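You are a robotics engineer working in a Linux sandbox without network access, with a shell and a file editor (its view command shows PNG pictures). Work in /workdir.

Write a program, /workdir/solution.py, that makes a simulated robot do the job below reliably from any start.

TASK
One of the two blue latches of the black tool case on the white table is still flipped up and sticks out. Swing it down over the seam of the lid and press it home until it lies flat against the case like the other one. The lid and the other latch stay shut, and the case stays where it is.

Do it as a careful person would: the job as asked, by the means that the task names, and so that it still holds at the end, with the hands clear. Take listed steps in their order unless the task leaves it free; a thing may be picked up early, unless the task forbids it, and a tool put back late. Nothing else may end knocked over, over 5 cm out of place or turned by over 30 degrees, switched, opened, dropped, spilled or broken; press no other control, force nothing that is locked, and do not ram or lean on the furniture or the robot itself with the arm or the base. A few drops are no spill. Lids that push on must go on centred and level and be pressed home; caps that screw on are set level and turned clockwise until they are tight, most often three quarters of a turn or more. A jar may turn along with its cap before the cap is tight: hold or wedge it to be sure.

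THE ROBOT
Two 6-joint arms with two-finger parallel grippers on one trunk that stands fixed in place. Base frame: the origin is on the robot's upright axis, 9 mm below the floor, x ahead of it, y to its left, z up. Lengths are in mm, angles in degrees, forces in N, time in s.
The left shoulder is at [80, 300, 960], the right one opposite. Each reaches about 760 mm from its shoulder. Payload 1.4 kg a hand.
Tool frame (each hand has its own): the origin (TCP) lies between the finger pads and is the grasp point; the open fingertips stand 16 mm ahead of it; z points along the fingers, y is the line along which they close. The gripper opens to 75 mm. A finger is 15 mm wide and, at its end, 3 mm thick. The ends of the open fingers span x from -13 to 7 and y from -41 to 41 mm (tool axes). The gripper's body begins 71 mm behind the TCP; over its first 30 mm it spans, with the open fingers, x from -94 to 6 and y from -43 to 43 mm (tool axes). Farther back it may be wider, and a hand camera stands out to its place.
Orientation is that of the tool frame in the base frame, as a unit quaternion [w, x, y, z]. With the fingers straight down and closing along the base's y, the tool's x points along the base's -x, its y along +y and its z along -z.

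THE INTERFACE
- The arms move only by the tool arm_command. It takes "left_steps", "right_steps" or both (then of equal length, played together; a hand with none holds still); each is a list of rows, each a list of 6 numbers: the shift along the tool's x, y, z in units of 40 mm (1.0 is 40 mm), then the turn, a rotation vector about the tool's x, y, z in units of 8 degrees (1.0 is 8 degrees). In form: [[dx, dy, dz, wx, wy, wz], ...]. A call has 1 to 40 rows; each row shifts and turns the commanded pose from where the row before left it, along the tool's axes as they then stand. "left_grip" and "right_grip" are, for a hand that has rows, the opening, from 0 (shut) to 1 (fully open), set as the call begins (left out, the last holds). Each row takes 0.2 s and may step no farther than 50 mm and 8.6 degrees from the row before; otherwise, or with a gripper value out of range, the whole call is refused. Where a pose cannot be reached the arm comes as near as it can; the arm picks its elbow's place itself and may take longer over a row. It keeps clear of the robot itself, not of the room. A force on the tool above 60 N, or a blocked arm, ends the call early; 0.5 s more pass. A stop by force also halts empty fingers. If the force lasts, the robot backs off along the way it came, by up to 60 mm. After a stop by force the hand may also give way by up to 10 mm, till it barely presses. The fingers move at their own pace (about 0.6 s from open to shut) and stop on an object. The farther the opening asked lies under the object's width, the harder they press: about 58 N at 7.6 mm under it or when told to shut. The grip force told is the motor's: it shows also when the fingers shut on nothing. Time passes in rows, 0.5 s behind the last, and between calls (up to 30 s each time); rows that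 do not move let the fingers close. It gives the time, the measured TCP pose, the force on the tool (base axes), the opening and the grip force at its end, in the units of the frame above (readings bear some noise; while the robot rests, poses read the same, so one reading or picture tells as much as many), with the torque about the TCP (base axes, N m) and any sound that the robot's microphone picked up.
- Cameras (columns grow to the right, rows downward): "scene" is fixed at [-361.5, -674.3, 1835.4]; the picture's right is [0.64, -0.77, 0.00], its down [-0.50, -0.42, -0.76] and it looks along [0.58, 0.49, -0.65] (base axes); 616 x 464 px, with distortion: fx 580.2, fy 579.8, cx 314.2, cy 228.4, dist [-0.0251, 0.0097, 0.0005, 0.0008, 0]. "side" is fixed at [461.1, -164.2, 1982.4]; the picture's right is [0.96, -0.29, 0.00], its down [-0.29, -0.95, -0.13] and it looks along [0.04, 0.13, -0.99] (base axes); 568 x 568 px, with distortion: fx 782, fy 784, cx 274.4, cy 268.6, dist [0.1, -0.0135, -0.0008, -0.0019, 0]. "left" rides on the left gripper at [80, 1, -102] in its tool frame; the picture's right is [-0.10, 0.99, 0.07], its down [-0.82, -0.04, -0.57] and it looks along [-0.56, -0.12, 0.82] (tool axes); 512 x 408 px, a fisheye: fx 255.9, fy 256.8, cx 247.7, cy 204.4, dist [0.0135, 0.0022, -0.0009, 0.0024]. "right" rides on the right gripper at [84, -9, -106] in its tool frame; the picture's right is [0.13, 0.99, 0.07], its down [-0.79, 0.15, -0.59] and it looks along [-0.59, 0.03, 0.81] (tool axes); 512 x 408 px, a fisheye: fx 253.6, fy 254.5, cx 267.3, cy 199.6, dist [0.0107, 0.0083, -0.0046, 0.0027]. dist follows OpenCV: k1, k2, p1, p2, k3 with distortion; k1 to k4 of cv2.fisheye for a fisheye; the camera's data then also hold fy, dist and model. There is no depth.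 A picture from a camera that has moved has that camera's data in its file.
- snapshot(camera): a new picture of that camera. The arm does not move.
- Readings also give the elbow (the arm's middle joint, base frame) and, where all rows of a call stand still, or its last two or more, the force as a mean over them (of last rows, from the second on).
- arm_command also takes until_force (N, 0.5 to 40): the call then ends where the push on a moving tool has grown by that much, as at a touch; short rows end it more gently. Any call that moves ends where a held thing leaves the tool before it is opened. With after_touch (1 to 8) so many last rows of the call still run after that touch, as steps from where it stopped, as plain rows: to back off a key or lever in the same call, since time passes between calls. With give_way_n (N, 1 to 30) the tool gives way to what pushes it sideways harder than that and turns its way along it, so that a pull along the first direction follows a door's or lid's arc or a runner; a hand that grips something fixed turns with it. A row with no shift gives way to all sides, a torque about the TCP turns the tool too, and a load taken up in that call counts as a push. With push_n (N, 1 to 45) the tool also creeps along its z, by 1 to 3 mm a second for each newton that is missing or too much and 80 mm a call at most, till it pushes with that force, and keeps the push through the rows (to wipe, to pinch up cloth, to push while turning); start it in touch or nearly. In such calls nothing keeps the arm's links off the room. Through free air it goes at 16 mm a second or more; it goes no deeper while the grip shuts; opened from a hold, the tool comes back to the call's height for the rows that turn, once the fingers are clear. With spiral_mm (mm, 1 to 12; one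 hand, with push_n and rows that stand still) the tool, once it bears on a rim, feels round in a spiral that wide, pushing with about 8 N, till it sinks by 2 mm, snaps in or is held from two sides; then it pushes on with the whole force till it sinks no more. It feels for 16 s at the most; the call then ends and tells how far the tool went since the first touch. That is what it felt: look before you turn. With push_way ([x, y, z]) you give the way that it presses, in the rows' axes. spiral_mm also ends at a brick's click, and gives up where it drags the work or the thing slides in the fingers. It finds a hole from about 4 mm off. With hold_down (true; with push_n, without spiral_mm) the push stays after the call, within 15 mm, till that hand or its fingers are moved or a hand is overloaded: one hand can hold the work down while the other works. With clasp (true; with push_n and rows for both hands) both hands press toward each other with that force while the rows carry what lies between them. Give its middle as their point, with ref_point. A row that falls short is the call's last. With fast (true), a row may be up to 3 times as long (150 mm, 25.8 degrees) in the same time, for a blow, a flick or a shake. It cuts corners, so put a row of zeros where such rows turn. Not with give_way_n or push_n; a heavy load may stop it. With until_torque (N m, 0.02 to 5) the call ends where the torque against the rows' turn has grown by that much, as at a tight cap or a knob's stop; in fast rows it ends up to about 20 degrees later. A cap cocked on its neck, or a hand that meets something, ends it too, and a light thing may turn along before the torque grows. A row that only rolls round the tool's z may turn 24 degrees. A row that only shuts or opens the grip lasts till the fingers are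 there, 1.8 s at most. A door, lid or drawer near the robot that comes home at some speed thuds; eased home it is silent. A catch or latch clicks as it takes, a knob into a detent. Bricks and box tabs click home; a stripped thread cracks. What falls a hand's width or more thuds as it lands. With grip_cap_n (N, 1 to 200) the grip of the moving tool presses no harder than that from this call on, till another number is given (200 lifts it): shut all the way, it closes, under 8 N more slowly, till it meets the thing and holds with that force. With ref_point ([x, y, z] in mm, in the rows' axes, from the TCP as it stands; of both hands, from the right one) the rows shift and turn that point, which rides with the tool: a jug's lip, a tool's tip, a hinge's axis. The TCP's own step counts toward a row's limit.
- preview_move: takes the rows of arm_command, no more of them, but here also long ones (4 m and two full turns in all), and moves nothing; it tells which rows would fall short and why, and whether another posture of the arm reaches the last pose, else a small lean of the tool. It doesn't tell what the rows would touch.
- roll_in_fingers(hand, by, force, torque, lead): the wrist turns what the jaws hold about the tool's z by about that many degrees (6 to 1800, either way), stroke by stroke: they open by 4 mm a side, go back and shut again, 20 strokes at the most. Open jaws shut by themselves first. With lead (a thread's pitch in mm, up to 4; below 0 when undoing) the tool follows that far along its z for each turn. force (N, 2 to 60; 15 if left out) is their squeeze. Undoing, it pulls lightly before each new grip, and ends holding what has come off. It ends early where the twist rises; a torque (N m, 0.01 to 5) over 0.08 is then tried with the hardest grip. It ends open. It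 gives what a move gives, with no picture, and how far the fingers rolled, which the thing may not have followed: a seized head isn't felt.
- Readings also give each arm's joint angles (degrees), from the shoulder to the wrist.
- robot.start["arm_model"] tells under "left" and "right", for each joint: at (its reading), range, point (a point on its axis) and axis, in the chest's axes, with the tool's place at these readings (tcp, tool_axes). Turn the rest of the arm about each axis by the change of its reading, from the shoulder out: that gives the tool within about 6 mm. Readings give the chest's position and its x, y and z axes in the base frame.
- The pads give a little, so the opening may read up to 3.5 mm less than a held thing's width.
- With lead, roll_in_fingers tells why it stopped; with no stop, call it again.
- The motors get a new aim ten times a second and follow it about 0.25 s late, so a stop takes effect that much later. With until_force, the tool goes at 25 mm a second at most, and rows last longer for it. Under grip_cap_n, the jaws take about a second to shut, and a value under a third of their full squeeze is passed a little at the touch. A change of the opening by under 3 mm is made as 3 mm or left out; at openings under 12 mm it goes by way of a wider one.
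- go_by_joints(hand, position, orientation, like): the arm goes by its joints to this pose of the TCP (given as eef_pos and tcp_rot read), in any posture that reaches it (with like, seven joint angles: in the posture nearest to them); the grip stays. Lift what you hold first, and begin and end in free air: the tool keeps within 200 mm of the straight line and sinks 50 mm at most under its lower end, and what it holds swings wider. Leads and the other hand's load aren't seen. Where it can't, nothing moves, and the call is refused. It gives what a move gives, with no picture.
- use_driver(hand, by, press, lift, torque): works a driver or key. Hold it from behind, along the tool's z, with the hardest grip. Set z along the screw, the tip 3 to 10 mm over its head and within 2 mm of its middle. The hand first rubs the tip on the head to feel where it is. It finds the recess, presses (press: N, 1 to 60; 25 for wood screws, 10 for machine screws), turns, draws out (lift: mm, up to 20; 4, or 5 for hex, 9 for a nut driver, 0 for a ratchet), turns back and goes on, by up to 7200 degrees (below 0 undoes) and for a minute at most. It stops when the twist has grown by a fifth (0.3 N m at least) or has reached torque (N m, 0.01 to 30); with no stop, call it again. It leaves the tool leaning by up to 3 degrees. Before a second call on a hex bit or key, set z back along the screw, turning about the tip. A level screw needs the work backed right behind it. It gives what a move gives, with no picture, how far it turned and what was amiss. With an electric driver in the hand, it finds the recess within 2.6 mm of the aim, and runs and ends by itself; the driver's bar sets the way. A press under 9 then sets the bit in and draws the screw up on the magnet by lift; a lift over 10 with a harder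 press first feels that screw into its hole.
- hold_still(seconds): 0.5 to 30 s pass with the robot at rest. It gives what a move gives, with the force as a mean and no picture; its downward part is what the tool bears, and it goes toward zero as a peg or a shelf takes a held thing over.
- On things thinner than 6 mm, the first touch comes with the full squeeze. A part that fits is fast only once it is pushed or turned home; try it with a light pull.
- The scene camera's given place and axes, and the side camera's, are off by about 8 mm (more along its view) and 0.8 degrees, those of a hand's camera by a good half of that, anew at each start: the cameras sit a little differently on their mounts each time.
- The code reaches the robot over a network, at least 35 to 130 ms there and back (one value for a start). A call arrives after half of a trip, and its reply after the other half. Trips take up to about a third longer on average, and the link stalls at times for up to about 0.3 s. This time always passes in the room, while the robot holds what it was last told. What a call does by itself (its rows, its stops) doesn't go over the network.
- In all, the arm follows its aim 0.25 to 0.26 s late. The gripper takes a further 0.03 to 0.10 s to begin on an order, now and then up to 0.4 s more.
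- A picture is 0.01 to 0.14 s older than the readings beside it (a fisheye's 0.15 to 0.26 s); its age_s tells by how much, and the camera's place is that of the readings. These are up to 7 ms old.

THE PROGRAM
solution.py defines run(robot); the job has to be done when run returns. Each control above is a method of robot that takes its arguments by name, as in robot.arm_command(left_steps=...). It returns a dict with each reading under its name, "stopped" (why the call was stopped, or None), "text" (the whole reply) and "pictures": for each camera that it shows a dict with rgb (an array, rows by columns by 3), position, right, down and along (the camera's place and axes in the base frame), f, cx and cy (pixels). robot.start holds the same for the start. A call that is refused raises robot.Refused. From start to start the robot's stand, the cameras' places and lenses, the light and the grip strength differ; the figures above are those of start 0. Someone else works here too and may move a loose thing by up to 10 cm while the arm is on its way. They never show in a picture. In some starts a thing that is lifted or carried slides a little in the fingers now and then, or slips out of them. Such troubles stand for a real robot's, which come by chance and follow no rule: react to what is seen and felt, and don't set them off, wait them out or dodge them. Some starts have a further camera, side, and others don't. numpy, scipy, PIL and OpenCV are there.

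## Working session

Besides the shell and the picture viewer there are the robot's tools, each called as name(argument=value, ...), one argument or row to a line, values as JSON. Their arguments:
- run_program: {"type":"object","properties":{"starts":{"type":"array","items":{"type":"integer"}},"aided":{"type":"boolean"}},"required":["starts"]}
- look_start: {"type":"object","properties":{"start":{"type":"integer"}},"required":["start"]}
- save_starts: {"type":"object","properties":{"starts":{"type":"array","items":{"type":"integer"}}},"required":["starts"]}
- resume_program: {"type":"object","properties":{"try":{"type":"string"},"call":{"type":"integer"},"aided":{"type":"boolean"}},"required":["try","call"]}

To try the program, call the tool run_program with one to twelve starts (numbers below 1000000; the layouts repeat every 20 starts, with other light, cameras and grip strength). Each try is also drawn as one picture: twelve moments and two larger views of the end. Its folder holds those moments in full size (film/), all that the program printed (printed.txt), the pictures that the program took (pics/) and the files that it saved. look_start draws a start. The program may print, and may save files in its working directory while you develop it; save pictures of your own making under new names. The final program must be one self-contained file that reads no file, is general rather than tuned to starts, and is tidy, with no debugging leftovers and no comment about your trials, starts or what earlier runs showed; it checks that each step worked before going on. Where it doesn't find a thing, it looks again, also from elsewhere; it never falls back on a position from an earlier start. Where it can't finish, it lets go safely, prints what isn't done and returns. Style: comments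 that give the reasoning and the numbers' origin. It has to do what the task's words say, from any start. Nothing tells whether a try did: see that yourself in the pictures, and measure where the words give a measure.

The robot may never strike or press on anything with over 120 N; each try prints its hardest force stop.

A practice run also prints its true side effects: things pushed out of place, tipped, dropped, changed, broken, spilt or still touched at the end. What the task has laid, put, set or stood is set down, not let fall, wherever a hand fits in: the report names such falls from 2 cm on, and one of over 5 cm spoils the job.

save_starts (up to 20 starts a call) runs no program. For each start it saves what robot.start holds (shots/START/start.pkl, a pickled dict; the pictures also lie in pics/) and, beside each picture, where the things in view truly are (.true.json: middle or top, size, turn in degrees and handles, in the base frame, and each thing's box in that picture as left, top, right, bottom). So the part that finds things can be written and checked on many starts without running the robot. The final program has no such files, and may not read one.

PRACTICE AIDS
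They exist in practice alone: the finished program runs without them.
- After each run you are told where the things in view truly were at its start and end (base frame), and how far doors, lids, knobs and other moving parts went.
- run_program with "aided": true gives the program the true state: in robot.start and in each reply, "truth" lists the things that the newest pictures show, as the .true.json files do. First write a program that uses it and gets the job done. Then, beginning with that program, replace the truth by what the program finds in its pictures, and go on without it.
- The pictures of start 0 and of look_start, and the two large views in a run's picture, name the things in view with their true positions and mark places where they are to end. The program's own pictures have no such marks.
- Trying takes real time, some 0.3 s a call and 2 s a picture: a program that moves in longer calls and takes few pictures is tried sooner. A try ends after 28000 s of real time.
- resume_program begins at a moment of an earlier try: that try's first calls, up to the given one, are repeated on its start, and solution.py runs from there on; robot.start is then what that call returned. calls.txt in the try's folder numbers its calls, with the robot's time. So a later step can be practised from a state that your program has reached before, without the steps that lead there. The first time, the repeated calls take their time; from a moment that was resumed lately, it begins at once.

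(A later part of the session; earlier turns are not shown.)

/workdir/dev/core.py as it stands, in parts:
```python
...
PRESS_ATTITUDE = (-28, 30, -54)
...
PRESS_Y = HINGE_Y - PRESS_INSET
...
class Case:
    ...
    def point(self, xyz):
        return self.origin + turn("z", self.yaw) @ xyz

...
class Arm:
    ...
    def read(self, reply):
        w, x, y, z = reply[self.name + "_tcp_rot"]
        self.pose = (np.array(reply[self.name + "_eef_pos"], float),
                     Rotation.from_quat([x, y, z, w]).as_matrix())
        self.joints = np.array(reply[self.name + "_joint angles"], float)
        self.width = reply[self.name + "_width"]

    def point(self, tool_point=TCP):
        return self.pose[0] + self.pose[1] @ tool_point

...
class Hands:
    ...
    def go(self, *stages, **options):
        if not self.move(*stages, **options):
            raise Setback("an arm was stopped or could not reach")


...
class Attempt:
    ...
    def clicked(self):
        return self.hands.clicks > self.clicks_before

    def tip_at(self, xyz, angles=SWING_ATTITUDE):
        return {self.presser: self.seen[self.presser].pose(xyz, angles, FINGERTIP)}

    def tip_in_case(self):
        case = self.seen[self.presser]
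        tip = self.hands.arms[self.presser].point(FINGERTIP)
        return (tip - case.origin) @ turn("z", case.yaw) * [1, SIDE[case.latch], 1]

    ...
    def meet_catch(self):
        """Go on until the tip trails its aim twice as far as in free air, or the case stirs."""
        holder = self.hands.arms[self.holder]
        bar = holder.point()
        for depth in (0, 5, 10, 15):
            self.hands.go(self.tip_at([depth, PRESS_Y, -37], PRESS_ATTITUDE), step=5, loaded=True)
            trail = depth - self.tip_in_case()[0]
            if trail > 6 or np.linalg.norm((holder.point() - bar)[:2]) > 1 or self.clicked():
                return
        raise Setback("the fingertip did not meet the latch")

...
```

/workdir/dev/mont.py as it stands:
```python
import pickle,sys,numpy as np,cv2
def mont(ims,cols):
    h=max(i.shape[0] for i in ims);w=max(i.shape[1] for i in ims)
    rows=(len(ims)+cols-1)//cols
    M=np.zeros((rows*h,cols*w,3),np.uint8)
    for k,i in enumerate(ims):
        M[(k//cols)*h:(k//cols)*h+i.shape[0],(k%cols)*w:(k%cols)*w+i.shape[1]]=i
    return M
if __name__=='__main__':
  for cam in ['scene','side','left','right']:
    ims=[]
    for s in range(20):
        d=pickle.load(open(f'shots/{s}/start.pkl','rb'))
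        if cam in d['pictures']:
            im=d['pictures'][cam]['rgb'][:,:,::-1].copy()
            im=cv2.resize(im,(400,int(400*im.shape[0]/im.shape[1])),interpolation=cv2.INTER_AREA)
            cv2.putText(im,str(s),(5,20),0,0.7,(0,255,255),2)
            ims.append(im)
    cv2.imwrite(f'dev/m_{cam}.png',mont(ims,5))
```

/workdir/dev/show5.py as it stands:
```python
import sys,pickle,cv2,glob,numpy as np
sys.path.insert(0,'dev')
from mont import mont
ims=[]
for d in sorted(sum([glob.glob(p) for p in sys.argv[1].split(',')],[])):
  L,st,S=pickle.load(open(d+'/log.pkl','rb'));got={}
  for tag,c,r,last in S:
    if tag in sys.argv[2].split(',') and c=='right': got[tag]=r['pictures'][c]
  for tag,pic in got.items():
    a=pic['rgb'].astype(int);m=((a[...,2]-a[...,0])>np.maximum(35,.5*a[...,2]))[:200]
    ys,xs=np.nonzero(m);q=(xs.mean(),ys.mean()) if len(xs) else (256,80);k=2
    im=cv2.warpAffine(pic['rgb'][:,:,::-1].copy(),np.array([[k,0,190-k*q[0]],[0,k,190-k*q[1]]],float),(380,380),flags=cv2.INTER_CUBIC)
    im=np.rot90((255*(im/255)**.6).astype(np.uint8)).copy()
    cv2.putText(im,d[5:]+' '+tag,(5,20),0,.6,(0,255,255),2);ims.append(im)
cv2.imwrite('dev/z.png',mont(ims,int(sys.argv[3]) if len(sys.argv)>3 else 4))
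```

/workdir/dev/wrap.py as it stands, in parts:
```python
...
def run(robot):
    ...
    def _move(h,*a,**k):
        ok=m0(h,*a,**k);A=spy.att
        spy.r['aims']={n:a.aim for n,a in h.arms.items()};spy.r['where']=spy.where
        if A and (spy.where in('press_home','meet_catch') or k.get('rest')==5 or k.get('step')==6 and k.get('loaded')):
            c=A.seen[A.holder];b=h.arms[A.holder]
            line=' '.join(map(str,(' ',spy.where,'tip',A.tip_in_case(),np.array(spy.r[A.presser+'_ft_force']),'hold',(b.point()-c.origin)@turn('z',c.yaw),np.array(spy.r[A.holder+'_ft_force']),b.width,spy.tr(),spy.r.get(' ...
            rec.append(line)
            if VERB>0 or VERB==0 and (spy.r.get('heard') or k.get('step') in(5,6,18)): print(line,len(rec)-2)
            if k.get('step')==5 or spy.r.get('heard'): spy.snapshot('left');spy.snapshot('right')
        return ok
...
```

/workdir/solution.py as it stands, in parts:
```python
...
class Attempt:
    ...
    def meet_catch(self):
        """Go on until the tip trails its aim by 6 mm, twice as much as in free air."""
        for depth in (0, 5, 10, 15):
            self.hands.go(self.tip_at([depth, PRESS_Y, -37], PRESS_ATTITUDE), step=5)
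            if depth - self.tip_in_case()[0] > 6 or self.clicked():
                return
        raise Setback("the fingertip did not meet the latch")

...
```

View /workdir/dev/z.png

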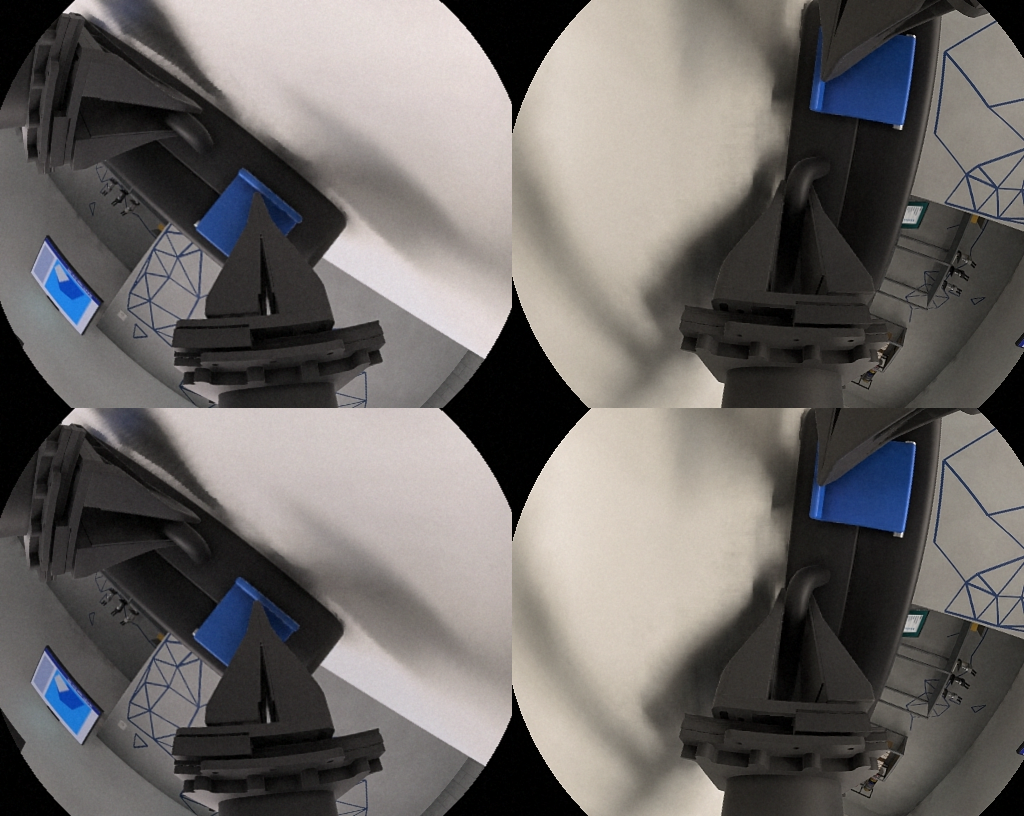

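```bash
cd /workdir && cp dev/core.py dev/core_v6_weigh.py && cp dev/core_v5.py dev/core.py && python - <<'E'
s=open('dev/core.py').read()
def rep(a,b):
    global s
    assert s.count(a)==1,a
    s=s.replace(a,b)
rep('''        """Go on until the tip trails its aim by 6 mm, twice as much as in free air."""
        for depth in (0, 5, 10, 15):
            self.hands.go(self.tip_at([depth, PRESS_Y, -37], PRESS_ATTITUDE), step=5)
            if depth - self.tip_in_case()[0] > 6 or self.clicked():
''','''        """Go on until the tip trails its aim twice as far as in free air, or the case stirs."""
        holder = self.hands.arms[self.holder]
        bar = holder.point()
        for depth in range(-3, 16, 3):
            self.hands.go(self.tip_at([depth, PRESS_Y, -37], PRESS_ATTITUDE), step=5)
            trail = depth - self.tip_in_case()[0]
            if trail > 6 or np.linalg.norm(holder.point() - bar) > 0.7 or self.clicked():
''')
open('dev/core.py','w').write(s)
w=open('dev/wrap.py').read()
w=w.replace("or k.get('step')==6 and k.get('loaded')):","or k.get('step')==6):")
open('dev/wrap.py','w').write(w)
E
(cat dev/core.py; echo VERB=0; cat dev/wrap.py) > solution.py; python -c "import solution"
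```

```text
(no output)
```

run_program(
  starts=[113,40,46,54,119],
  aided=true,
)

```text
start 113: the program ran to its end; ended at 58 s after 46 calls; force stops 0; side effects: none; picture: runs/028_start113/film.png
truly, at the start (base frame, mm): tool case left latch middle [566.0, 51.0, 976.0], turned to 80.0 degrees (shut 0.0, open 80.0)
truly, at the end (base frame, mm): tool case left latch middle [590.0, 47.0, 952.0], turned to -0.0 degrees (shut 0.0, open 80.0); tool case right latch middle [583.0, -193.0, 952.0], turned to -0.0 degrees (shut 0.0, open 80.0); tool case lid middle [746.0, -77.0, 986.0], turned to -0.0 degrees (shut 0.0, open 60.0); tool case middle [725.0, -77.0, 928.0], turned -92.0 degrees
truly, parts that move: tool case left latch turns from 0 (shut) to 80 (open) degrees: 80 at the start, -0 to 80 on the way, -0 at the end; tool case right latch turns from 0 (shut) to 80 (open) degrees: -0 at the start, -0 to -0 on the way, -0 at the end; tool case lid turns from 0 (shut) to 60 (open) degrees: -0 at the start, -0 to -0 on the way, -0 at the end
found left [  5.2  11.  -13.5] yaw -0.7 ang 84.5 tilt [1.4 1.2] mis 0.60
cam [-0.8 -1.2  1.7]
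cam [ 7.7 -8.3 -7.5]
  swing_latch tip [ -9.2 117.5 -31.3] [-7.7  3.1 -0.4] hold [-25.7  41.2 -40.4] [-0.5  0.3 -1.5] 13.6 [ 4.8  0.  -1.   0. ]  0
  meet_catch tip [ -8.1 117.6 -31.8] [-8.1  2.8  1.1] hold [-25.5  40.9 -40.4] [-1.  -0.2 -1.9] 13.6 [ 4.6  0.  -1.   0. ]  1
  meet_catch tip [ -5.8 115.8 -31.5] [-7.9  3.1  1.9] hold [-24.9  39.7 -40.4] [-0.5 -0.3  0. ] 13.6 [ 4.6  2.  -4.  -0.6]  2
  press_home tip [ -1.1 121.8 -38. ] [-14.9   1.5  15.2] hold [-31.9  41.9 -48.5] [14.5 -0.6  7.9] 13.8 [-0.   2.  -4.  -0.6] click 7
  press_home tip [ -7.7 115.8 -33.6] [ 4.8 -1.  -1.1] hold [-26.5  39.6 -40.5] [-3.2 -2.1  0.4] 13.8 [-0.   0.  -4.  -0.6]  8
found left [ 5.1 -3.9 -1. ] yaw -3.0 ang -0.9 tilt [ 0.1 -0.4] mis 0.64
measured -0.9141453864161662 [-0.   0.  -4.  -0.6]
Done: the latch lies flat against the case.

start 40: the program ran to its end; ended at 49 s after 43 calls; force stops 0; side effects: none; picture: runs/028_start40/film.png
truly, at the start (base frame, mm): tool case left latch middle [608.0, -82.0, 982.0], turned to 80.0 degrees (shut 0.0, open 80.0); tool case right latch middle [604.0, -323.0, 957.0], turned to -0.0 degrees (shut 0.0, open 80.0)
truly, at the end (base frame, mm): tool case left latch middle [632.0, -85.0, 957.0], turned to -0.0 degrees (shut 0.0, open 80.0); tool case right latch middle [604.0, -323.0, 957.0], turned to -0.0 degrees (shut 0.0, open 80.0); tool case lid middle [776.0, -222.0, 991.0], turned to -0.0 degrees (shut 0.0, open 60.0); tool case middle [755.0, -220.0, 934.0], turned -97.0 degrees
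truly, parts that move: tool case left latch turns from 0 (shut) to 80 (open) degrees: 80 at the start, -0 to 80 on the way, -0 at the end; tool case right latch turns from 0 (shut) to 80 (open) degrees: -0 at the start, -0 to -0 on the way, -0 at the end; tool case lid turns from 0 (shut) to 60 (open) degrees: -0 at the start, -0 to -0 on the way, -0 at the end
found left [ -4.7  -5.8 -11.2] yaw -7.4 ang 81.0 tilt [-0.7 -1.3] mis 0.41
cam [-1.6  3.1  4.8]
cam [-5.6 -1.6  7.9]
  swing_latch tip [ -8.7 118.  -32.9] [-7.1  4.5 -0.6] hold [-26.7  37.5 -42.6] [-1.  -0.3  0.4] 13.7 [4.8 0.  0.  0. ]  0
  meet_catch tip [ -8.  116.1 -34.3] [-9.8  6.2 -0.6] hold [-26.7  37.5 -42.6] [ 0.5 -0.1 -0.5] 13.7 [4.7 0.  0.  0. ]  1
  meet_catch tip [ -7.5 114.  -36.1] [-14.9   7.3  -1.7] hold [-26.7  37.5 -42.6] [0.3 0.5 0.5] 13.7 [4.5 0.  0.  0. ]  2
  press_home tip [ -3.9 119.3 -41.4] [-13.6   5.4   6.9] hold [-28.8  38.6 -44.7] [ 5.8 -0.1  4. ] 13.7 [0.4 0.  0.  0. ] click 4
  press_home tip [ -8.4 114.8 -38.9] [ 5.7 -2.1 -0.5] hold [-26.7  37.5 -42.4] [-5.2 -0.9  1. ] 13.7 [-0.  0.  0.  0.]  5
found left [  1.8  -3.8 -15.5] yaw -7.7 ang 0.8 tilt [-0.3 -0.2] mis 0.37
measured 0.21920258531065429 [-0.  0.  0.  0.]
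Done: the latch lies flat against the case.

start 46: the program ran to its end; ended at 59 s after 45 calls; force stops 0; side effects: none; picture: runs/028_start46/film.png
truly, at the start (base frame, mm): tool case left latch middle [598.0, 27.0, 972.0], turned to 80.0 degrees (shut 0.0, open 80.0)
truly, at the end (base frame, mm): tool case left latch middle [620.0, 26.0, 948.0], turned to -0.0 degrees (shut 0.0, open 80.0); tool case right latch middle [606.0, -213.0, 948.0], turned to -0.0 degrees (shut 0.0, open 80.0); tool case lid middle [771.0, -103.0, 982.0], turned to -0.0 degrees (shut 0.0, open 60.0); tool case middle [750.0, -102.0, 924.0], turned -93.0 degrees
truly, parts that move: tool case left latch turns from 0 (shut) to 80 (open) degrees: 80 at the start, -0 to 80 on the way, -0 at the end; tool case right latch turns from 0 (shut) to 80 (open) degrees: -0 at the start, -0 to -0 on the way, -0 at the end; tool case lid turns from 0 (shut) to 60 (open) degrees: -0 at the start, -0 to -0 on the way, -0 at the end
found left [ -4.2 -12.7  20.3] yaw -4.8 ang 77.0 tilt [ 2.  -0.3] mis 0.43
cam [-0.8  2.8  5.4]
cam [ 6.3  3.5 -5.9]
  swing_latch tip [-11.2 117.5 -34.5] [-4.1  1.3  0.4] hold [-26.1  39.  -44.3] [-1.3 -0.3  0.4] 13.6 [ 5.1  0.  -1.   0. ]  0
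  meet_catch tip [-10.4 117.2 -38.6] [-8.7  3.8 -1.2] hold [-26.1  39.  -44.3] [-0.6 -0.2  0.1] 13.6 [ 4.9  0.  -1.   0. ]  1
  press_home tip [ -4.3 121.7 -57.4] [-19.5   1.2  21.6] hold [-36.4  44.3 -53.6] [14.8 -2.5  8.9] 14.0 [-0.  1. -1.  0.] click 8
  press_home tip [-17.9 116.4 -48.7] [-2.3  0.8 -1.4] hold [-27.6  39.2 -44.7] [0.5 0.1 1.1] 13.6 [-0. -2.  0.  0.]  9
found left [  9.6  -9.4 -10.1] yaw -7.4 ang 4.5 tilt [1.  0.9] mis 0.40
measured 0.4698579971373471 [-0. -2.  0.  0.]
Done: the latch lies flat against the case.

start 54: the program ran to its end; ended at 46 s after 42 calls; force stops 0; side effects: none; picture: runs/028_start54/film.png
truly, at the start (base frame, mm): tool case left latch middle [588.0, -11.0, 963.0], turned to 80.0 degrees (shut 0.0, open 80.0); tool case right latch middle [603.0, -252.0, 939.0], turned to -0.0 degrees (shut 0.0, open 80.0)
truly, at the end (base frame, mm): tool case left latch middle [612.0, -12.0, 939.0], turned to -0.0 degrees (shut 0.0, open 80.0); tool case right latch middle [603.0, -252.0, 939.0], turned to -0.0 degrees (shut 0.0, open 80.0); tool case lid middle [767.0, -138.0, 973.0], turned to -0.0 degrees (shut 0.0, open 60.0); tool case middle [746.0, -138.0, 915.0], turned -92.0 degrees
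truly, parts that move: tool case left latch turns from 0 (shut) to 80 (open) degrees: 80 at the start, -0 to 80 on the way, -0 at the end; tool case right latch turns from 0 (shut) to 80 (open) degrees: -0 at the start, -0 to -0 on the way, -0 at the end; tool case lid turns from 0 (shut) to 60 (open) degrees: -0 at the start, -0 to -0 on the way, -0 at the end
found left [ 1.3 15.  -3.5] yaw 1.5 ang 80.7 tilt [ 5.4 -0.2] mis 0.37
cam [-9.2 -1.8  4.7]
cam [ 5.3 -0.9 -5.2]
  swing_latch tip [ -9.  118.2 -34.1] [-5.2  3.4  1.6] hold [-26.5  40.2 -43.2] [-0.5 -0.7  0.3] 13.9 [ 4.6  0.  -1.   0. ]  0
  meet_catch tip [ -8.2 117.2 -35.8] [-7.9  3.   0.1] hold [-26.5  40.2 -43.2] [0.3 0.2 0.5] 13.9 [ 4.3  0.  -1.   0. ]  1
  meet_catch tip [ -7.6 115.2 -35.7] [-8.1  4.6 -0.2] hold [-26.5  40.2 -43.2] [-0.3 -0.7  0.1] 13.9 [ 4.3  0.  -1.   0. ]  2
  press_home tip [ -4.3 118.6 -38.7] [-1.8 -0.9  4.2] hold [-28.6  43.2 -44.4] [9.5 2.4 0.9] 13.9 [ 0.2  0.  -1.   0. ] click 3
  press_home tip [ -9.5 115.5 -38.4] [ 5.6 -1.7 -0.3] hold [-26.6  40.7 -42.8] [ 0.2 -0.8 -0.5] 13.9 [-0.  0. -1.  0.]  4
found left [11.2 10.6  3.9] yaw 1.9 ang 0.2 tilt [ 5.  -0.8] mis 0.41
measured -1.9969670684602772 [-0.  0. -1.  0.]
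Done: the latch lies flat against the case.

start 119: the program ran to its end; ended at 59 s after 45 calls; force stops 0; side effects: none; picture: runs/028_start119/film.png
truly, at the start (base frame, mm): tool case left latch middle [579.0, -5.0, 973.0], turned to 80.0 degrees (shut 0.0, open 80.0); tool case right latch middle [590.0, -246.0, 949.0], turned to -0.0 degrees (shut 0.0, open 80.0)
truly, at the end (base frame, mm): tool case left latch middle [603.0, -7.0, 949.0], turned to -0.0 degrees (shut 0.0, open 80.0); tool case right latch middle [590.0, -246.0, 949.0], turned to -0.0 degrees (shut 0.0, open 80.0); tool case lid middle [755.0, -135.0, 983.0], turned to -0.0 degrees (shut 0.0, open 60.0); tool case middle [735.0, -134.0, 925.0], turned -93.0 degrees
truly, parts that move: tool case left latch turns from 0 (shut) to 80 (open) degrees: 80 at the start, -0 to 80 on the way, -0 at the end; tool case right latch turns from 0 (shut) to 80 (open) degrees: -0 at the start, -0 to -0 on the way, -0 at the end; tool case lid turns from 0 (shut) to 60 (open) degrees: -0 at the start, -0 to -0 on the way, -0 at the end
found left [-3.8 12.5  0.6] yaw -1.3 ang 79.8 tilt [0.9 1.1] mis 0.51
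cam [-3.6 -0.5  1.9]
cam [-1.5 -0.9  0.8]
  swing_latch tip [-11.1 117.5 -36.2] [-7.2  3.5 -0.3] hold [-26.4  40.9 -43.1] [-2.  -0.3  0. ] 13.7 [5. 0. 0. 0.]  0
  meet_catch tip [-10.2 115.1 -37.1] [-10.6   4.8   0. ] hold [-26.4  40.8 -43.1] [-0.3  0.1  0.7] 13.7 [4.9 0.  0.  0. ]  1
  press_home tip [ -6.1 124.  -53. ] [-17.9  -0.5  21.9] hold [-34.7  46.4 -52.9] [18.   0.   9.4] 14.1 [-0.  0.  0.  0.] click 8
  press_home tip [-16.3 116.6 -43.1] [-2.4  2.8 -1.3] hold [-26.5  40.1 -42.8] [ 2.  -0.1 -0.4] 13.7 [-0.   0.   0.   0.6]  9
found left [-6.3 13.9 -1.5] yaw -1.7 ang 3.0 tilt [1.4 2.4] mis 0.40
measured -1.7852512216587213 [-0.   0.   0.   0.6]
Done: the latch lies flat against the case.
```

```bash
cd /workdir && cp dev/core.py solution.py; python dev/show5.py 'runs/028*' press_home 5
```

```text
(no output)
```

View /workdir/dev/z.png

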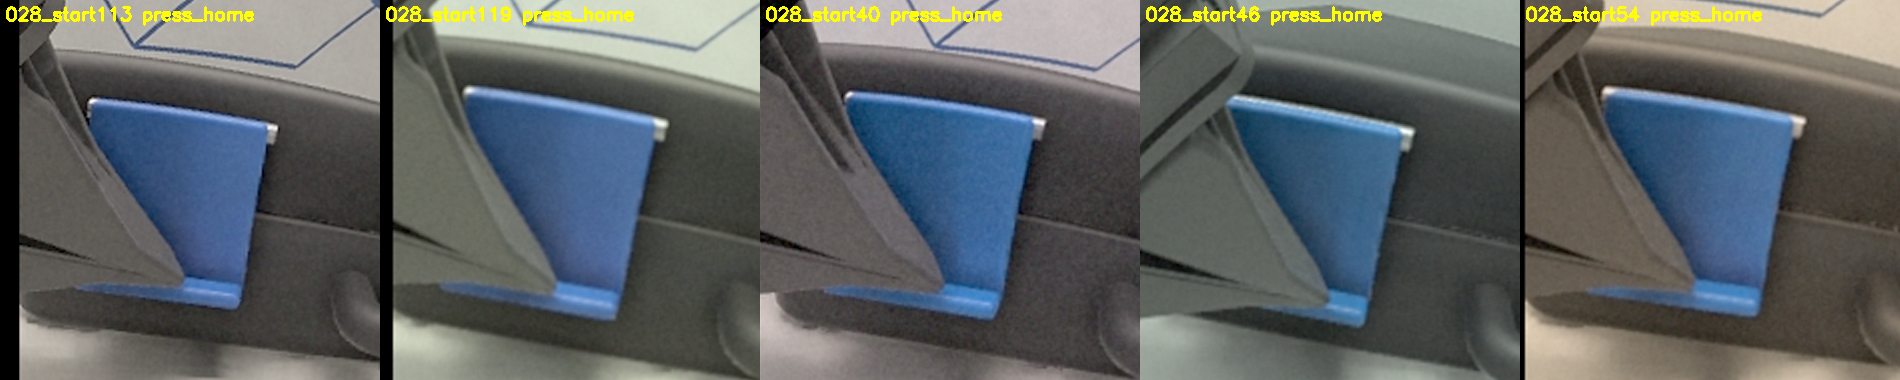

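```bash
cd /workdir && cmp dev/core.py solution.py && sed -n '/- the job/,$p' solution.py; grep -n -i "dbg\|truth\|pickle\|open(\|trial\|start [0-9]" solution.py; wc -l solution.py
```

```text
# ---------------------------------------------------------------- the job

def rise(hands):
    """Straight up first: a hand may hang lower than the table, just off its edge."""
    poses = {}
    for name, arm in hands.arms.items():
        if arm.aim_lost:  # an arm stopped under load shows its aim only once it is free
            arm.aim, arm.aim_lost = arm.pose, False
        (x, y, z), axes = arm.pose
        poses[name] = (np.array([x - 10, y, max(z, CLEAR_Z)]), axes)
    hands.go(poses, grips=dict.fromkeys(SIDE, 0))


def find_case(hands, latches):
    """Look with both hands, from one place after another, until one sees both latches."""
    for position, angles in LOOKOUTS:
        hands.go({name: (np.multiply(position, [1.0, side, 1]), attitude(side, *angles))
                  for name, side in SIDE.items()}, rest=1)
        fits = [case for name in SIDE
                for case in hands.view(name).search(latches, (90, 50, CATCH_ANGLE))]
        if fits:
            return best(fits)
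    raise Setback("the case was not found")


def calibrate_cameras(hands, case):
    """Show each camera its fingers. One that can't make them out keeps its given place."""
    for place in BACKDROPS:
        unknown = [arm for arm in hands.arms.values() if arm.camera_offset is None]
        if unknown:
            hands.move({name: (case.point(np.multiply(place, [1, side, 1])),
                               turn("z", case.yaw) @ attitude(side, *BACKDROP_ATTITUDE))
                        for name, side in SIDE.items()}, grips=dict.fromkeys(SIDE, 1), rest=1)
        for arm in unknown:
            arm.camera_offset = camera_offset(hands.picture(arm.name), arm.pose, arm.width)


class Attempt:
    """One go at the latch, from the first approach to the hands' retreat."""

    def __init__(self, hands, case):
        self.hands = hands
        self.presser, self.holder = case.latch, OTHER[case.latch]
        self.seen = {name: replace(case, tilt=(0.0, 0.0)) for name in SIDE}
        self.clicks_before = hands.clicks

    def clicked(self):
        return self.hands.clicks > self.clicks_before

    def tip_at(self, xyz, angles=SWING_ATTITUDE):
        return {self.presser: self.seen[self.presser].pose(xyz, angles, FINGERTIP)}

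    def tip_in_case(self):
        case = self.seen[self.presser]
        tip = self.hands.arms[self.presser].point(FINGERTIP)
        return (tip - case.origin) @ turn("z", case.yaw) * [1, SIDE[case.latch], 1]

    def before_bar(self, back, up, aside=0.0):
        """The holder drawn back along its fingers from the grip on the bar."""
        case = self.seen[self.holder]
        position, axes = case.pose([BAR_X, GRIP_Y + aside, BAR_Z + up], HOLD_ATTITUDE)
        return {self.holder: (position - back * axes[:, 2], axes)}

    def stand_off(self):
        """Both hands 100 mm clear of the case, which is twice a first estimate's error."""
        return {**self.tip_at([-150, HINGE_Y + 70, 100]), **self.before_bar(160, 40, 25)}

    def look(self, name, spread, within):
        """Correct a hand's estimate. Each look leaves about a third of the doubt for the
        next; a latch farther off than that has been moved, and the search begins anew."""
        self.seen[name] = self.hands.view(name).refit(self.seen[name], spread, within)

    def approach(self):
        self.hands.go(self.stand_off(), grips={self.presser: 0, self.holder: BAR_OPENING}, rest=1)
        for name in SIDE:
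            self.look(name, (6, 2, 3), within=70)

    def grip_handle(self):
        """Close in on the bar, one finger over it and one under, looking twice on the way."""
        hands, arm = self.hands, self.hands.arms[self.holder]
        hands.go(self.before_bar(90, 20, 25), step=20, rest=1)
        self.look(self.holder, (2, 1, 1.5), within=25)
        hands.go(self.before_bar(40, 6), step=12, rest=1)
        self.look(self.holder, (0.7, 0.5, 0.5), within=15)
        # The hand trails its aim by much the same all along a straight way.
        position, axes = self.before_bar(0, 2)[self.holder]
        hands.go({self.holder: (position + arm.aim[0] - arm.pose[0], axes)}, step=8)
        hands.go({self.holder: arm.pose}, grips={self.holder: 0}, rest=5)
        # The fingers end 16 mm past the TCP, so 8 mm short they would barely hold the bar.
        if not 8 < arm.width < 19 or np.linalg.norm(arm.point() - position) > 8:
            raise Setback("the fingers missed the handle")

    def swing_latch(self):
        """Lead the latch round its hinge with the fingertip, down to its catch."""
        self.hands.go(self.tip_at([-75, HINGE_Y + 15, 50]), step=20, rest=1)
        self.look(self.presser, (2, 1, 1.5), within=25)
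        case = self.seen[self.presser]
        # The tip sets down 30 mm from the hinge and rides 7 mm outward in a full swing:
        # a long lever, yet short of the lip at 45.
        path = [self.tip_at(on_latch(case.angle, [30, -PRESS_INSET, 35]))]
        for share in np.linspace(0, 1, 5):
            angles = np.add(SWING_ATTITUDE, share * np.subtract(PRESS_ATTITUDE, SWING_ATTITUDE))
            swung = share * case.angle
            point = on_latch(case.angle - swung, [30 + 0.09 * swung, -PRESS_INSET, 7])
            path.append(self.tip_at(point, angles))
        self.hands.go(*path, step=6)

    def meet_catch(self):
        """Go on until the tip trails its aim twice as far as in free air, or the case stirs."""
        holder = self.hands.arms[self.holder]
        bar = holder.point()
        for depth in range(-3, 16, 3):
            self.hands.go(self.tip_at([depth, PRESS_Y, -37], PRESS_ATTITUDE), step=5)
            trail = depth - self.tip_in_case()[0]
            if trail > 6 or np.linalg.norm(holder.point() - bar) > 0.7 or self.clicked():
                return
        raise Setback("the fingertip did not meet the latch")

    def pushing(self, grip, push):
        """Aims at which the presser pushes so hard and the holder keeps the case still.

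        Both hands also bear down. That seats the presser's tip in the corner of the lip,
        and the table's friction then takes a fifth of the push and much of its twist.
        The holder adds a torque: upright against a third of the twist of that push,
        0.08 m off, and about its fingers, where the wrist has strain to spare.
        """
        presser, holder = self.hands.arms[self.presser], self.hands.arms[self.holder]
        inward = turn("z", np.mean([case.yaw for case in self.seen.values()]))[:, 0]
        x, _, z = self.tip_in_case()
        touch = self.tip_at([x, PRESS_Y, z], PRESS_ATTITUDE)[self.presser]
        down = min(push, MAX_DOWN)
        torque = SIDE[self.presser] * down * ([0, 0, 0.025] - 0.06 * holder.pose[1][:, 2])
        return {self.presser: presser.straining(touch, FINGERTIP, push * inward, down),
                self.holder: holder.straining(grip, TCP, -0.8 * push * inward, push / 2, torque)}

    def press_home(self):
        """Push harder step by step, against the holder's pull, until the catch clicks."""
        holder = self.hands.arms[self.holder]
        grip, seat = holder.pose, self.tip_in_case()
        try:
            for push in PUSHES:
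                self.hands.go(self.pushing(grip, push), step=10, loaded=True)
                if self.clicked():
                    return
                # The arm bends unseen by its motors: a tip that stays put is read up to
                # 8 mm deeper, 12 mm outward and half a mm lower for each newton.
                deeper, outward, up = self.tip_in_case() - seat
                if up + min(push, MAX_DOWN) / 2 < -20 or not -8 < outward < 20:
                    raise Setback("the fingertip slid on the latch")
                if abs(deeper) > 14 or holder.width < 8:
                    raise Setback("the case began to slide")
            raise Setback("the catch did not click")
        finally:
            # The joints' friction keeps up a push until the tip is drawn back, so the
            # holder bears down until then.
            off = self.tip_at(seat - [5, 0, 0], PRESS_ATTITUDE)
            bearing = holder.straining(grip, TCP, np.zeros(3), push / 2)
            self.hands.move({**off, self.holder: bearing}, {**off, self.holder: grip},
                            step=18, loaded=True)

    def retreat(self):
        """Let go, draw both hands back along their fingers, then stand off."""
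        hands, holder = self.hands, self.hands.arms[self.holder]
        hands.move({self.holder: holder.aim}, grips={self.holder: BAR_OPENING}, rest=3)
        hands.move({name: (arm.aim[0] - 60 * arm.aim[1][:, 2], arm.aim[1])
                    for name, arm in hands.arms.items()}, step=12)
        hands.move(self.stand_off())

    def shut_latch(self):
        try:
            self.grip_handle()
            self.swing_latch()
            self.meet_catch()
            if not self.clicked():
                self.press_home()
        finally:
            self.retreat()

    def measure_latch(self):
        """The latch's angle against the shut one, from close by; None without a view."""
        for place in INSPECTIONS:
            pose = self.seen[self.holder].pose(place, INSPECTION_ATTITUDE)
            self.hands.move({self.holder: pose}, grips={self.holder: 1}, rest=1)
            fits = self.hands.view(self.holder).search([self.presser], [CATCH_ANGLE])
            if fits:
                break
        self.hands.move(self.stand_off(), grips={self.holder: BAR_OPENING})
        return best(fits).angle if fits else None

    def is_shut(self):
        """Whether the latch is home. The picture tells its angle to about 2 degrees; where
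        that leaves doubt whether it only rests on its catch, the click decides."""
        angle = self.measure_latch()
        if angle is None or 1.5 < angle < CATCH_ANGLE - 2:
            return self.hands.clicks > 0
        return angle <= 1.5


def run(robot):
    hands = Hands(robot)
    latches = list(SIDE)
    # Every round begins with a fresh look, which also checks the round before it.
    for attempts_left in range(ATTEMPTS, -1, -1):
        try:
            rise(hands)
            case = find_case(hands, latches)
            latches = [case.latch]
            calibrate_cameras(hands, case)
            attempt = Attempt(hands, case)
            attempt.approach()
            # From afar the angle is good to about 10 degrees.
            if case.angle < CATCH_ANGLE + 10 and attempt.is_shut():
                print("Done: the latch lies flat against the case.")
                return
            if attempts_left:
                attempt.shut_latch()
        except (Setback, robot.Refused) as trouble:
            print("Setback:", trouble)
    print("Not done: the latch was not seen to be shut.")
625 solution.py
```

run_program(
  starts=[1200,2301,3402,4503,5604,6705,7806,8907,10008,11109,12210,13311],
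)

```text
start 1200: the program ran to its end; ended at 55 s after 39 calls; force stops 0; side effects: none; picture: runs/029_start1200/film.png
truly, at the start (base frame, mm): tool case left latch middle [608.0, -82.0, 982.0], turned to 80.0 degrees (shut 0.0, open 80.0); tool case right latch middle [604.0, -323.0, 957.0], turned to -0.0 degrees (shut 0.0, open 80.0)
truly, at the end (base frame, mm): tool case left latch middle [632.0, -85.0, 957.0], turned to -0.0 degrees (shut 0.0, open 80.0); tool case right latch middle [604.0, -323.0, 957.0], turned to -0.0 degrees (shut 0.0, open 80.0); tool case lid middle [776.0, -222.0, 991.0], turned to -0.0 degrees (shut 0.0, open 60.0); tool case middle [755.0, -220.0, 934.0], turned -97.0 degrees
truly, parts that move: tool case left latch turns from 0 (shut) to 80 (open) degrees: 80 at the start, -0 to 80 on the way, -0 at the end; tool case right latch turns from 0 (shut) to 80 (open) degrees: -0 at the start, -0 to -0 on the way, -0 at the end; tool case lid turns from 0 (shut) to 60 (open) degrees: -0 at the start, -0 to -0 on the way, -0 at the end
Done: the latch lies flat against the case.

start 2301: the program ran to its end; ended at 51 s after 38 calls; force stops 0; side effects: none; picture: runs/029_start2301/film.png
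truly, at the start (base frame, mm): tool case left latch middle [607.0, 105.0, 978.0], turned to 80.0 degrees (shut 0.0, open 80.0); tool case right latch middle [649.0, -133.0, 953.0], turned to -0.0 degrees (shut 0.0, open 80.0)
truly, at the end (base frame, mm): tool case left latch middle [632.0, 106.0, 953.0], turned to -0.0 degrees (shut 0.0, open 80.0); tool case right latch middle [650.0, -133.0, 953.0], turned to -0.0 degrees (shut 0.0, open 80.0); tool case lid middle [799.0, -1.0, 987.0], turned to -0.0 degrees (shut 0.0, open 60.0); tool case middle [778.0, -3.0, 930.0], turned -86.0 degrees
truly, parts that move: tool case left latch turns from 0 (shut) to 80 (open) degrees: 80 at the start, -0 to 80 on the way, -0 at the end; tool case right latch turns from 0 (shut) to 80 (open) degrees: -0 at the start, -0 to -0 on the way, -0 at the end; tool case lid turns from 0 (shut) to 60 (open) degrees: -0 at the start, -0 to -0 on the way, -0 at the end
Done: the latch lies flat against the case.

start 3402: the program ran to its end; ended at 54 s after 39 calls; force stops 0; side effects: none; picture: runs/029_start3402/film.png
truly, at the start (base frame, mm): tool case left latch middle [598.0, 78.0, 981.0], turned to 80.0 degrees (shut 0.0, open 80.0); tool case right latch middle [635.0, -160.0, 956.0], turned to -0.0 degrees (shut 0.0, open 80.0)
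truly, at the end (base frame, mm): tool case left latch middle [622.0, 79.0, 956.0], turned to -0.0 degrees (shut 0.0, open 80.0); tool case right latch middle [635.0, -161.0, 956.0], turned to -0.0 degrees (shut 0.0, open 80.0); tool case lid middle [787.0, -32.0, 990.0], turned to -0.0 degrees (shut 0.0, open 60.0); tool case middle [766.0, -33.0, 933.0], turned -87.0 degrees
truly, parts that move: tool case left latch turns from 0 (shut) to 80 (open) degrees: 80 at the start, -0 to 80 on the way, -0 at the end; tool case right latch turns from 0 (shut) to 80 (open) degrees: -0 at the start, -0 to -0 on the way, -0 at the end; tool case lid turns from 0 (shut) to 60 (open) degrees: -0 at the start, -0 to -0 on the way, -0 at the end
Done: the latch lies flat against the case.

start 4503: the program ran to its end; ended at 58 s after 41 calls; force stops 0; side effects: none; picture: runs/029_start4503/film.png
truly, at the start (base frame, mm): tool case left latch middle [567.0, -86.0, 965.0], turned to 80.0 degrees (shut 0.0, open 80.0); tool case right latch middle [563.0, -327.0, 940.0], turned to -0.0 degrees (shut 0.0, open 80.0)
truly, at the end (base frame, mm): tool case left latch middle [588.0, -88.0, 940.0], turned to -0.0 degrees (shut 0.0, open 80.0); tool case right latch middle [561.0, -327.0, 940.0], turned to -0.0 degrees (shut 0.0, open 80.0); tool case lid middle [733.0, -225.0, 974.0], turned to -0.0 degrees (shut 0.0, open 60.0); tool case middle [712.0, -223.0, 916.0], turned -96.0 degrees
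truly, parts that move: tool case left latch turns from 0 (shut) to 80 (open) degrees: 80 at the start, -0 to 80 on the way, -0 at the end; tool case right latch turns from 0 (shut) to 80 (open) degrees: -0 at the start, -0 to -0 on the way, -0 at the end; tool case lid turns from 0 (shut) to 60 (open) degrees: -0 at the start, -0 to -0 on the way, -0 at the end
Done: the latch lies flat against the case.

start 5604: the program ran to its end; ended at 57 s after 41 calls; force stops 0; side effects: none; picture: runs/029_start5604/film.png
truly, at the start (base frame, mm): tool case left latch middle [596.0, 19.0, 966.0], turned to 80.0 degrees (shut 0.0, open 80.0)
truly, at the end (base frame, mm): tool case left latch middle [621.0, 15.0, 941.0], turned to -0.0 degrees (shut 0.0, open 80.0); tool case right latch middle [607.0, -225.0, 941.0], turned to -0.0 degrees (shut 0.0, open 80.0); tool case lid middle [772.0, -114.0, 976.0], turned to -0.0 degrees (shut 0.0, open 60.0); tool case middle [752.0, -113.0, 918.0], turned -93.0 degrees
truly, parts that move: tool case left latch turns from 0 (shut) to 80 (open) degrees: 80 at the start, -0 to 80 on the way, -0 at the end; tool case right latch turns from 0 (shut) to 80 (open) degrees: -0 at the start, -0 to -0 on the way, -0 at the end; tool case lid turns from 0 (shut) to 60 (open) degrees: -0 at the start, -0 to -0 on the way, -0 at the end
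Done: the latch lies flat against the case.

start 6705: the program ran to its end; ended at 55 s after 39 calls; force stops 0; side effects: none; picture: runs/029_start6705/film.png
truly, at the start (base frame, mm): tool case left latch middle [596.0, 55.0, 966.0], turned to 80.0 degrees (shut 0.0, open 80.0); tool case right latch middle [642.0, -182.0, 941.0], turned to -0.0 degrees (shut 0.0, open 80.0)
truly, at the end (base frame, mm): tool case left latch middle [620.0, 57.0, 941.0], turned to -0.0 degrees (shut 0.0, open 80.0); tool case right latch middle [642.0, -182.0, 941.0], turned to -0.0 degrees (shut 0.0, open 80.0); tool case lid middle [789.0, -48.0, 976.0], turned to -0.0 degrees (shut 0.0, open 60.0); tool case middle [768.0, -50.0, 918.0], turned -85.0 degrees
truly, parts that move: tool case left latch turns from 0 (shut) to 80 (open) degrees: 80 at the start, -0 to 80 on the way, -0 at the end; tool case right latch turns from 0 (shut) to 80 (open) degrees: -0 at the start, -0 to -0 on the way, -0 at the end; tool case lid turns from 0 (shut) to 60 (open) degrees: -0 at the start, -0 to -0 on the way, -0 at the end
Done: the latch lies flat against the case.

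start 7806: the program ran to its end; ended at 59 s after 40 calls; force stops 0; side effects: none; picture: runs/029_start7806/film.png
truly, at the start (base frame, mm): tool case left latch middle [598.0, 27.0, 972.0], turned to 80.0 degrees (shut 0.0, open 80.0)
truly, at the end (base frame, mm): tool case left latch middle [620.0, 25.0, 948.0], turned to -0.0 degrees (shut 0.0, open 80.0); tool case right latch middle [606.0, -214.0, 948.0], turned to -0.0 degrees (shut 0.0, open 80.0); tool case lid middle [772.0, -104.0, 982.0], turned to -0.0 degrees (shut 0.0, open 60.0); tool case middle [751.0, -103.0, 924.0], turned -93.0 degrees
truly, parts that move: tool case left latch turns from 0 (shut) to 80 (open) degrees: 80 at the start, -0 to 80 on the way, -0 at the end; tool case right latch turns from 0 (shut) to 80 (open) degrees: -0 at the start, -0 to -0 on the way, -0 at the end; tool case lid turns from 0 (shut) to 60 (open) degrees: -0 at the start, -0 to -0 on the way, -0 at the end
Done: the latch lies flat against the case.

start 8907: the program ran to its end; ended at 53 s after 39 calls; force stops 0; side effects: none; picture: runs/029_start8907/film.png
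truly, at the start (base frame, mm): tool case left latch middle [572.0, 37.0, 974.0], turned to 80.0 degrees (shut 0.0, open 80.0); tool case right latch middle [602.0, -202.0, 950.0], turned to -0.0 degrees (shut 0.0, open 80.0)
truly, at the end (base frame, mm): tool case left latch middle [596.0, 37.0, 950.0], turned to -0.0 degrees (shut 0.0, open 80.0); tool case right latch middle [602.0, -203.0, 950.0], turned to -0.0 degrees (shut 0.0, open 80.0); tool case lid middle [758.0, -78.0, 984.0], turned to -0.0 degrees (shut 0.0, open 60.0); tool case middle [737.0, -79.0, 926.0], turned -89.0 degrees
truly, parts that move: tool case left latch turns from 0 (shut) to 80 (open) degrees: 80 at the start, -0 to 80 on the way, -0 at the end; tool case right latch turns from 0 (shut) to 80 (open) degrees: -0 at the start, -0 to -0 on the way, -0 at the end; tool case lid turns from 0 (shut) to 60 (open) degrees: -0 at the start, -0 to -0 on the way, -0 at the end
Done: the latch lies flat against the case.

start 10008: the program ran to its end; ended at 56 s after 39 calls; force stops 0; side effects: none; picture: runs/029_start10008/film.png
truly, at the start (base frame, mm): tool case left latch middle [587.0, 123.0, 968.0], turned to 80.0 degrees (shut 0.0, open 80.0); tool case right latch middle [636.0, -113.0, 943.0], turned to -0.0 degrees (shut 0.0, open 80.0)
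truly, at the end (base frame, mm): tool case left latch middle [611.0, 126.0, 943.0], turned to -0.0 degrees (shut 0.0, open 80.0); tool case right latch middle [636.0, -113.0, 943.0], turned to -0.0 degrees (shut 0.0, open 80.0); tool case lid middle [782.0, 23.0, 977.0], turned to -0.0 degrees (shut 0.0, open 60.0); tool case middle [761.0, 21.0, 920.0], turned -84.0 degrees
truly, parts that move: tool case left latch turns from 0 (shut) to 80 (open) degrees: 80 at the start, -0 to 80 on the way, -0 at the end; tool case right latch turns from 0 (shut) to 80 (open) degrees: -0 at the start, -0 to -0 on the way, -0 at the end; tool case lid turns from 0 (shut) to 60 (open) degrees: -0 at the start, -0 to -0 on the way, -0 at the end
Done: the latch lies flat against the case.

start 11109: the program ran to its end; ended at 54 s after 40 calls; force stops 0; side effects: none; picture: runs/029_start11109/film.png
truly, at the start (base frame, mm): tool case left latch middle [619.0, 5.0, 964.0], turned to 80.0 degrees (shut 0.0, open 80.0); tool case right latch middle [618.0, -236.0, 939.0], turned to -0.0 degrees (shut 0.0, open 80.0)
truly, at the end (base frame, mm): tool case left latch middle [641.0, 2.0, 939.0], turned to -0.0 degrees (shut 0.0, open 80.0); tool case right latch middle [618.0, -236.0, 939.0], turned to -0.0 degrees (shut 0.0, open 80.0); tool case lid middle [788.0, -133.0, 974.0], turned to -0.0 degrees (shut 0.0, open 60.0); tool case middle [767.0, -131.0, 916.0], turned -96.0 degrees
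truly, parts that move: tool case left latch turns from 0 (shut) to 80 (open) degrees: 80 at the start, -0 to 80 on the way, -0 at the end; tool case right latch turns from 0 (shut) to 80 (open) degrees: -0 at the start, -0 to -0 on the way, -0 at the end; tool case lid turns from 0 (shut) to 60 (open) degrees: -0 at the start, -0 to -0 on the way, -0 at the end
Done: the latch lies flat against the case.

start 12210: the program ran to its end; ended at 56 s after 40 calls; force stops 0; side effects: none; picture: runs/029_start12210/film.png
truly, at the start (base frame, mm): tool case left latch middle [585.0, -4.0, 969.0], turned to 80.0 degrees (shut 0.0, open 80.0); tool case right latch middle [593.0, -245.0, 945.0], turned to -0.0 degrees (shut 0.0, open 80.0)
truly, at the end (base frame, mm): tool case left latch middle [608.0, -6.0, 945.0], turned to -0.0 degrees (shut 0.0, open 80.0); tool case right latch middle [592.0, -245.0, 945.0], turned to -0.0 degrees (shut 0.0, open 80.0); tool case lid middle [759.0, -136.0, 979.0], turned to -0.0 degrees (shut 0.0, open 60.0); tool case middle [738.0, -135.0, 921.0], turned -94.0 degrees
truly, parts that move: tool case left latch turns from 0 (shut) to 80 (open) degrees: 80 at the start, -0 to 80 on the way, -0 at the end; tool case right latch turns from 0 (shut) to 80 (open) degrees: -0 at the start, -0 to -0 on the way, -0 at the end; tool case lid turns from 0 (shut) to 60 (open) degrees: -0 at the start, -0 to -0 on the way, -0 at the end
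Done: the latch lies flat against the case.

start 13311: the program ran to its end; ended at 55 s after 39 calls; force stops 0; side effects: none; picture: runs/029_start13311/film.png
truly, at the start (base frame, mm): tool case left latch middle [616.0, 62.0, 977.0], turned to 80.0 degrees (shut 0.0, open 80.0); tool case right latch middle [641.0, -178.0, 953.0], turned to -0.0 degrees (shut 0.0, open 80.0)
truly, at the end (base frame, mm): tool case left latch middle [640.0, 62.0, 953.0], turned to -0.0 degrees (shut 0.0, open 80.0); tool case right latch middle [642.0, -178.0, 953.0], turned to -0.0 degrees (shut 0.0, open 80.0); tool case lid middle [800.0, -57.0, 987.0], turned to -0.0 degrees (shut 0.0, open 60.0); tool case middle [779.0, -57.0, 929.0], turned -89.0 degrees
truly, parts that move: tool case left latch turns from 0 (shut) to 80 (open) degrees: 80 at the start, -0 to 80 on the way, -0 at the end; tool case right latch turns from 0 (shut) to 80 (open) degrees: -0 at the start, -0 to -0 on the way, -0 at the end; tool case lid turns from 0 (shut) to 60 (open) degrees: -0 at the start, -0 to -0 on the way, -0 at the end
Done: the latch lies flat against the case.
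```

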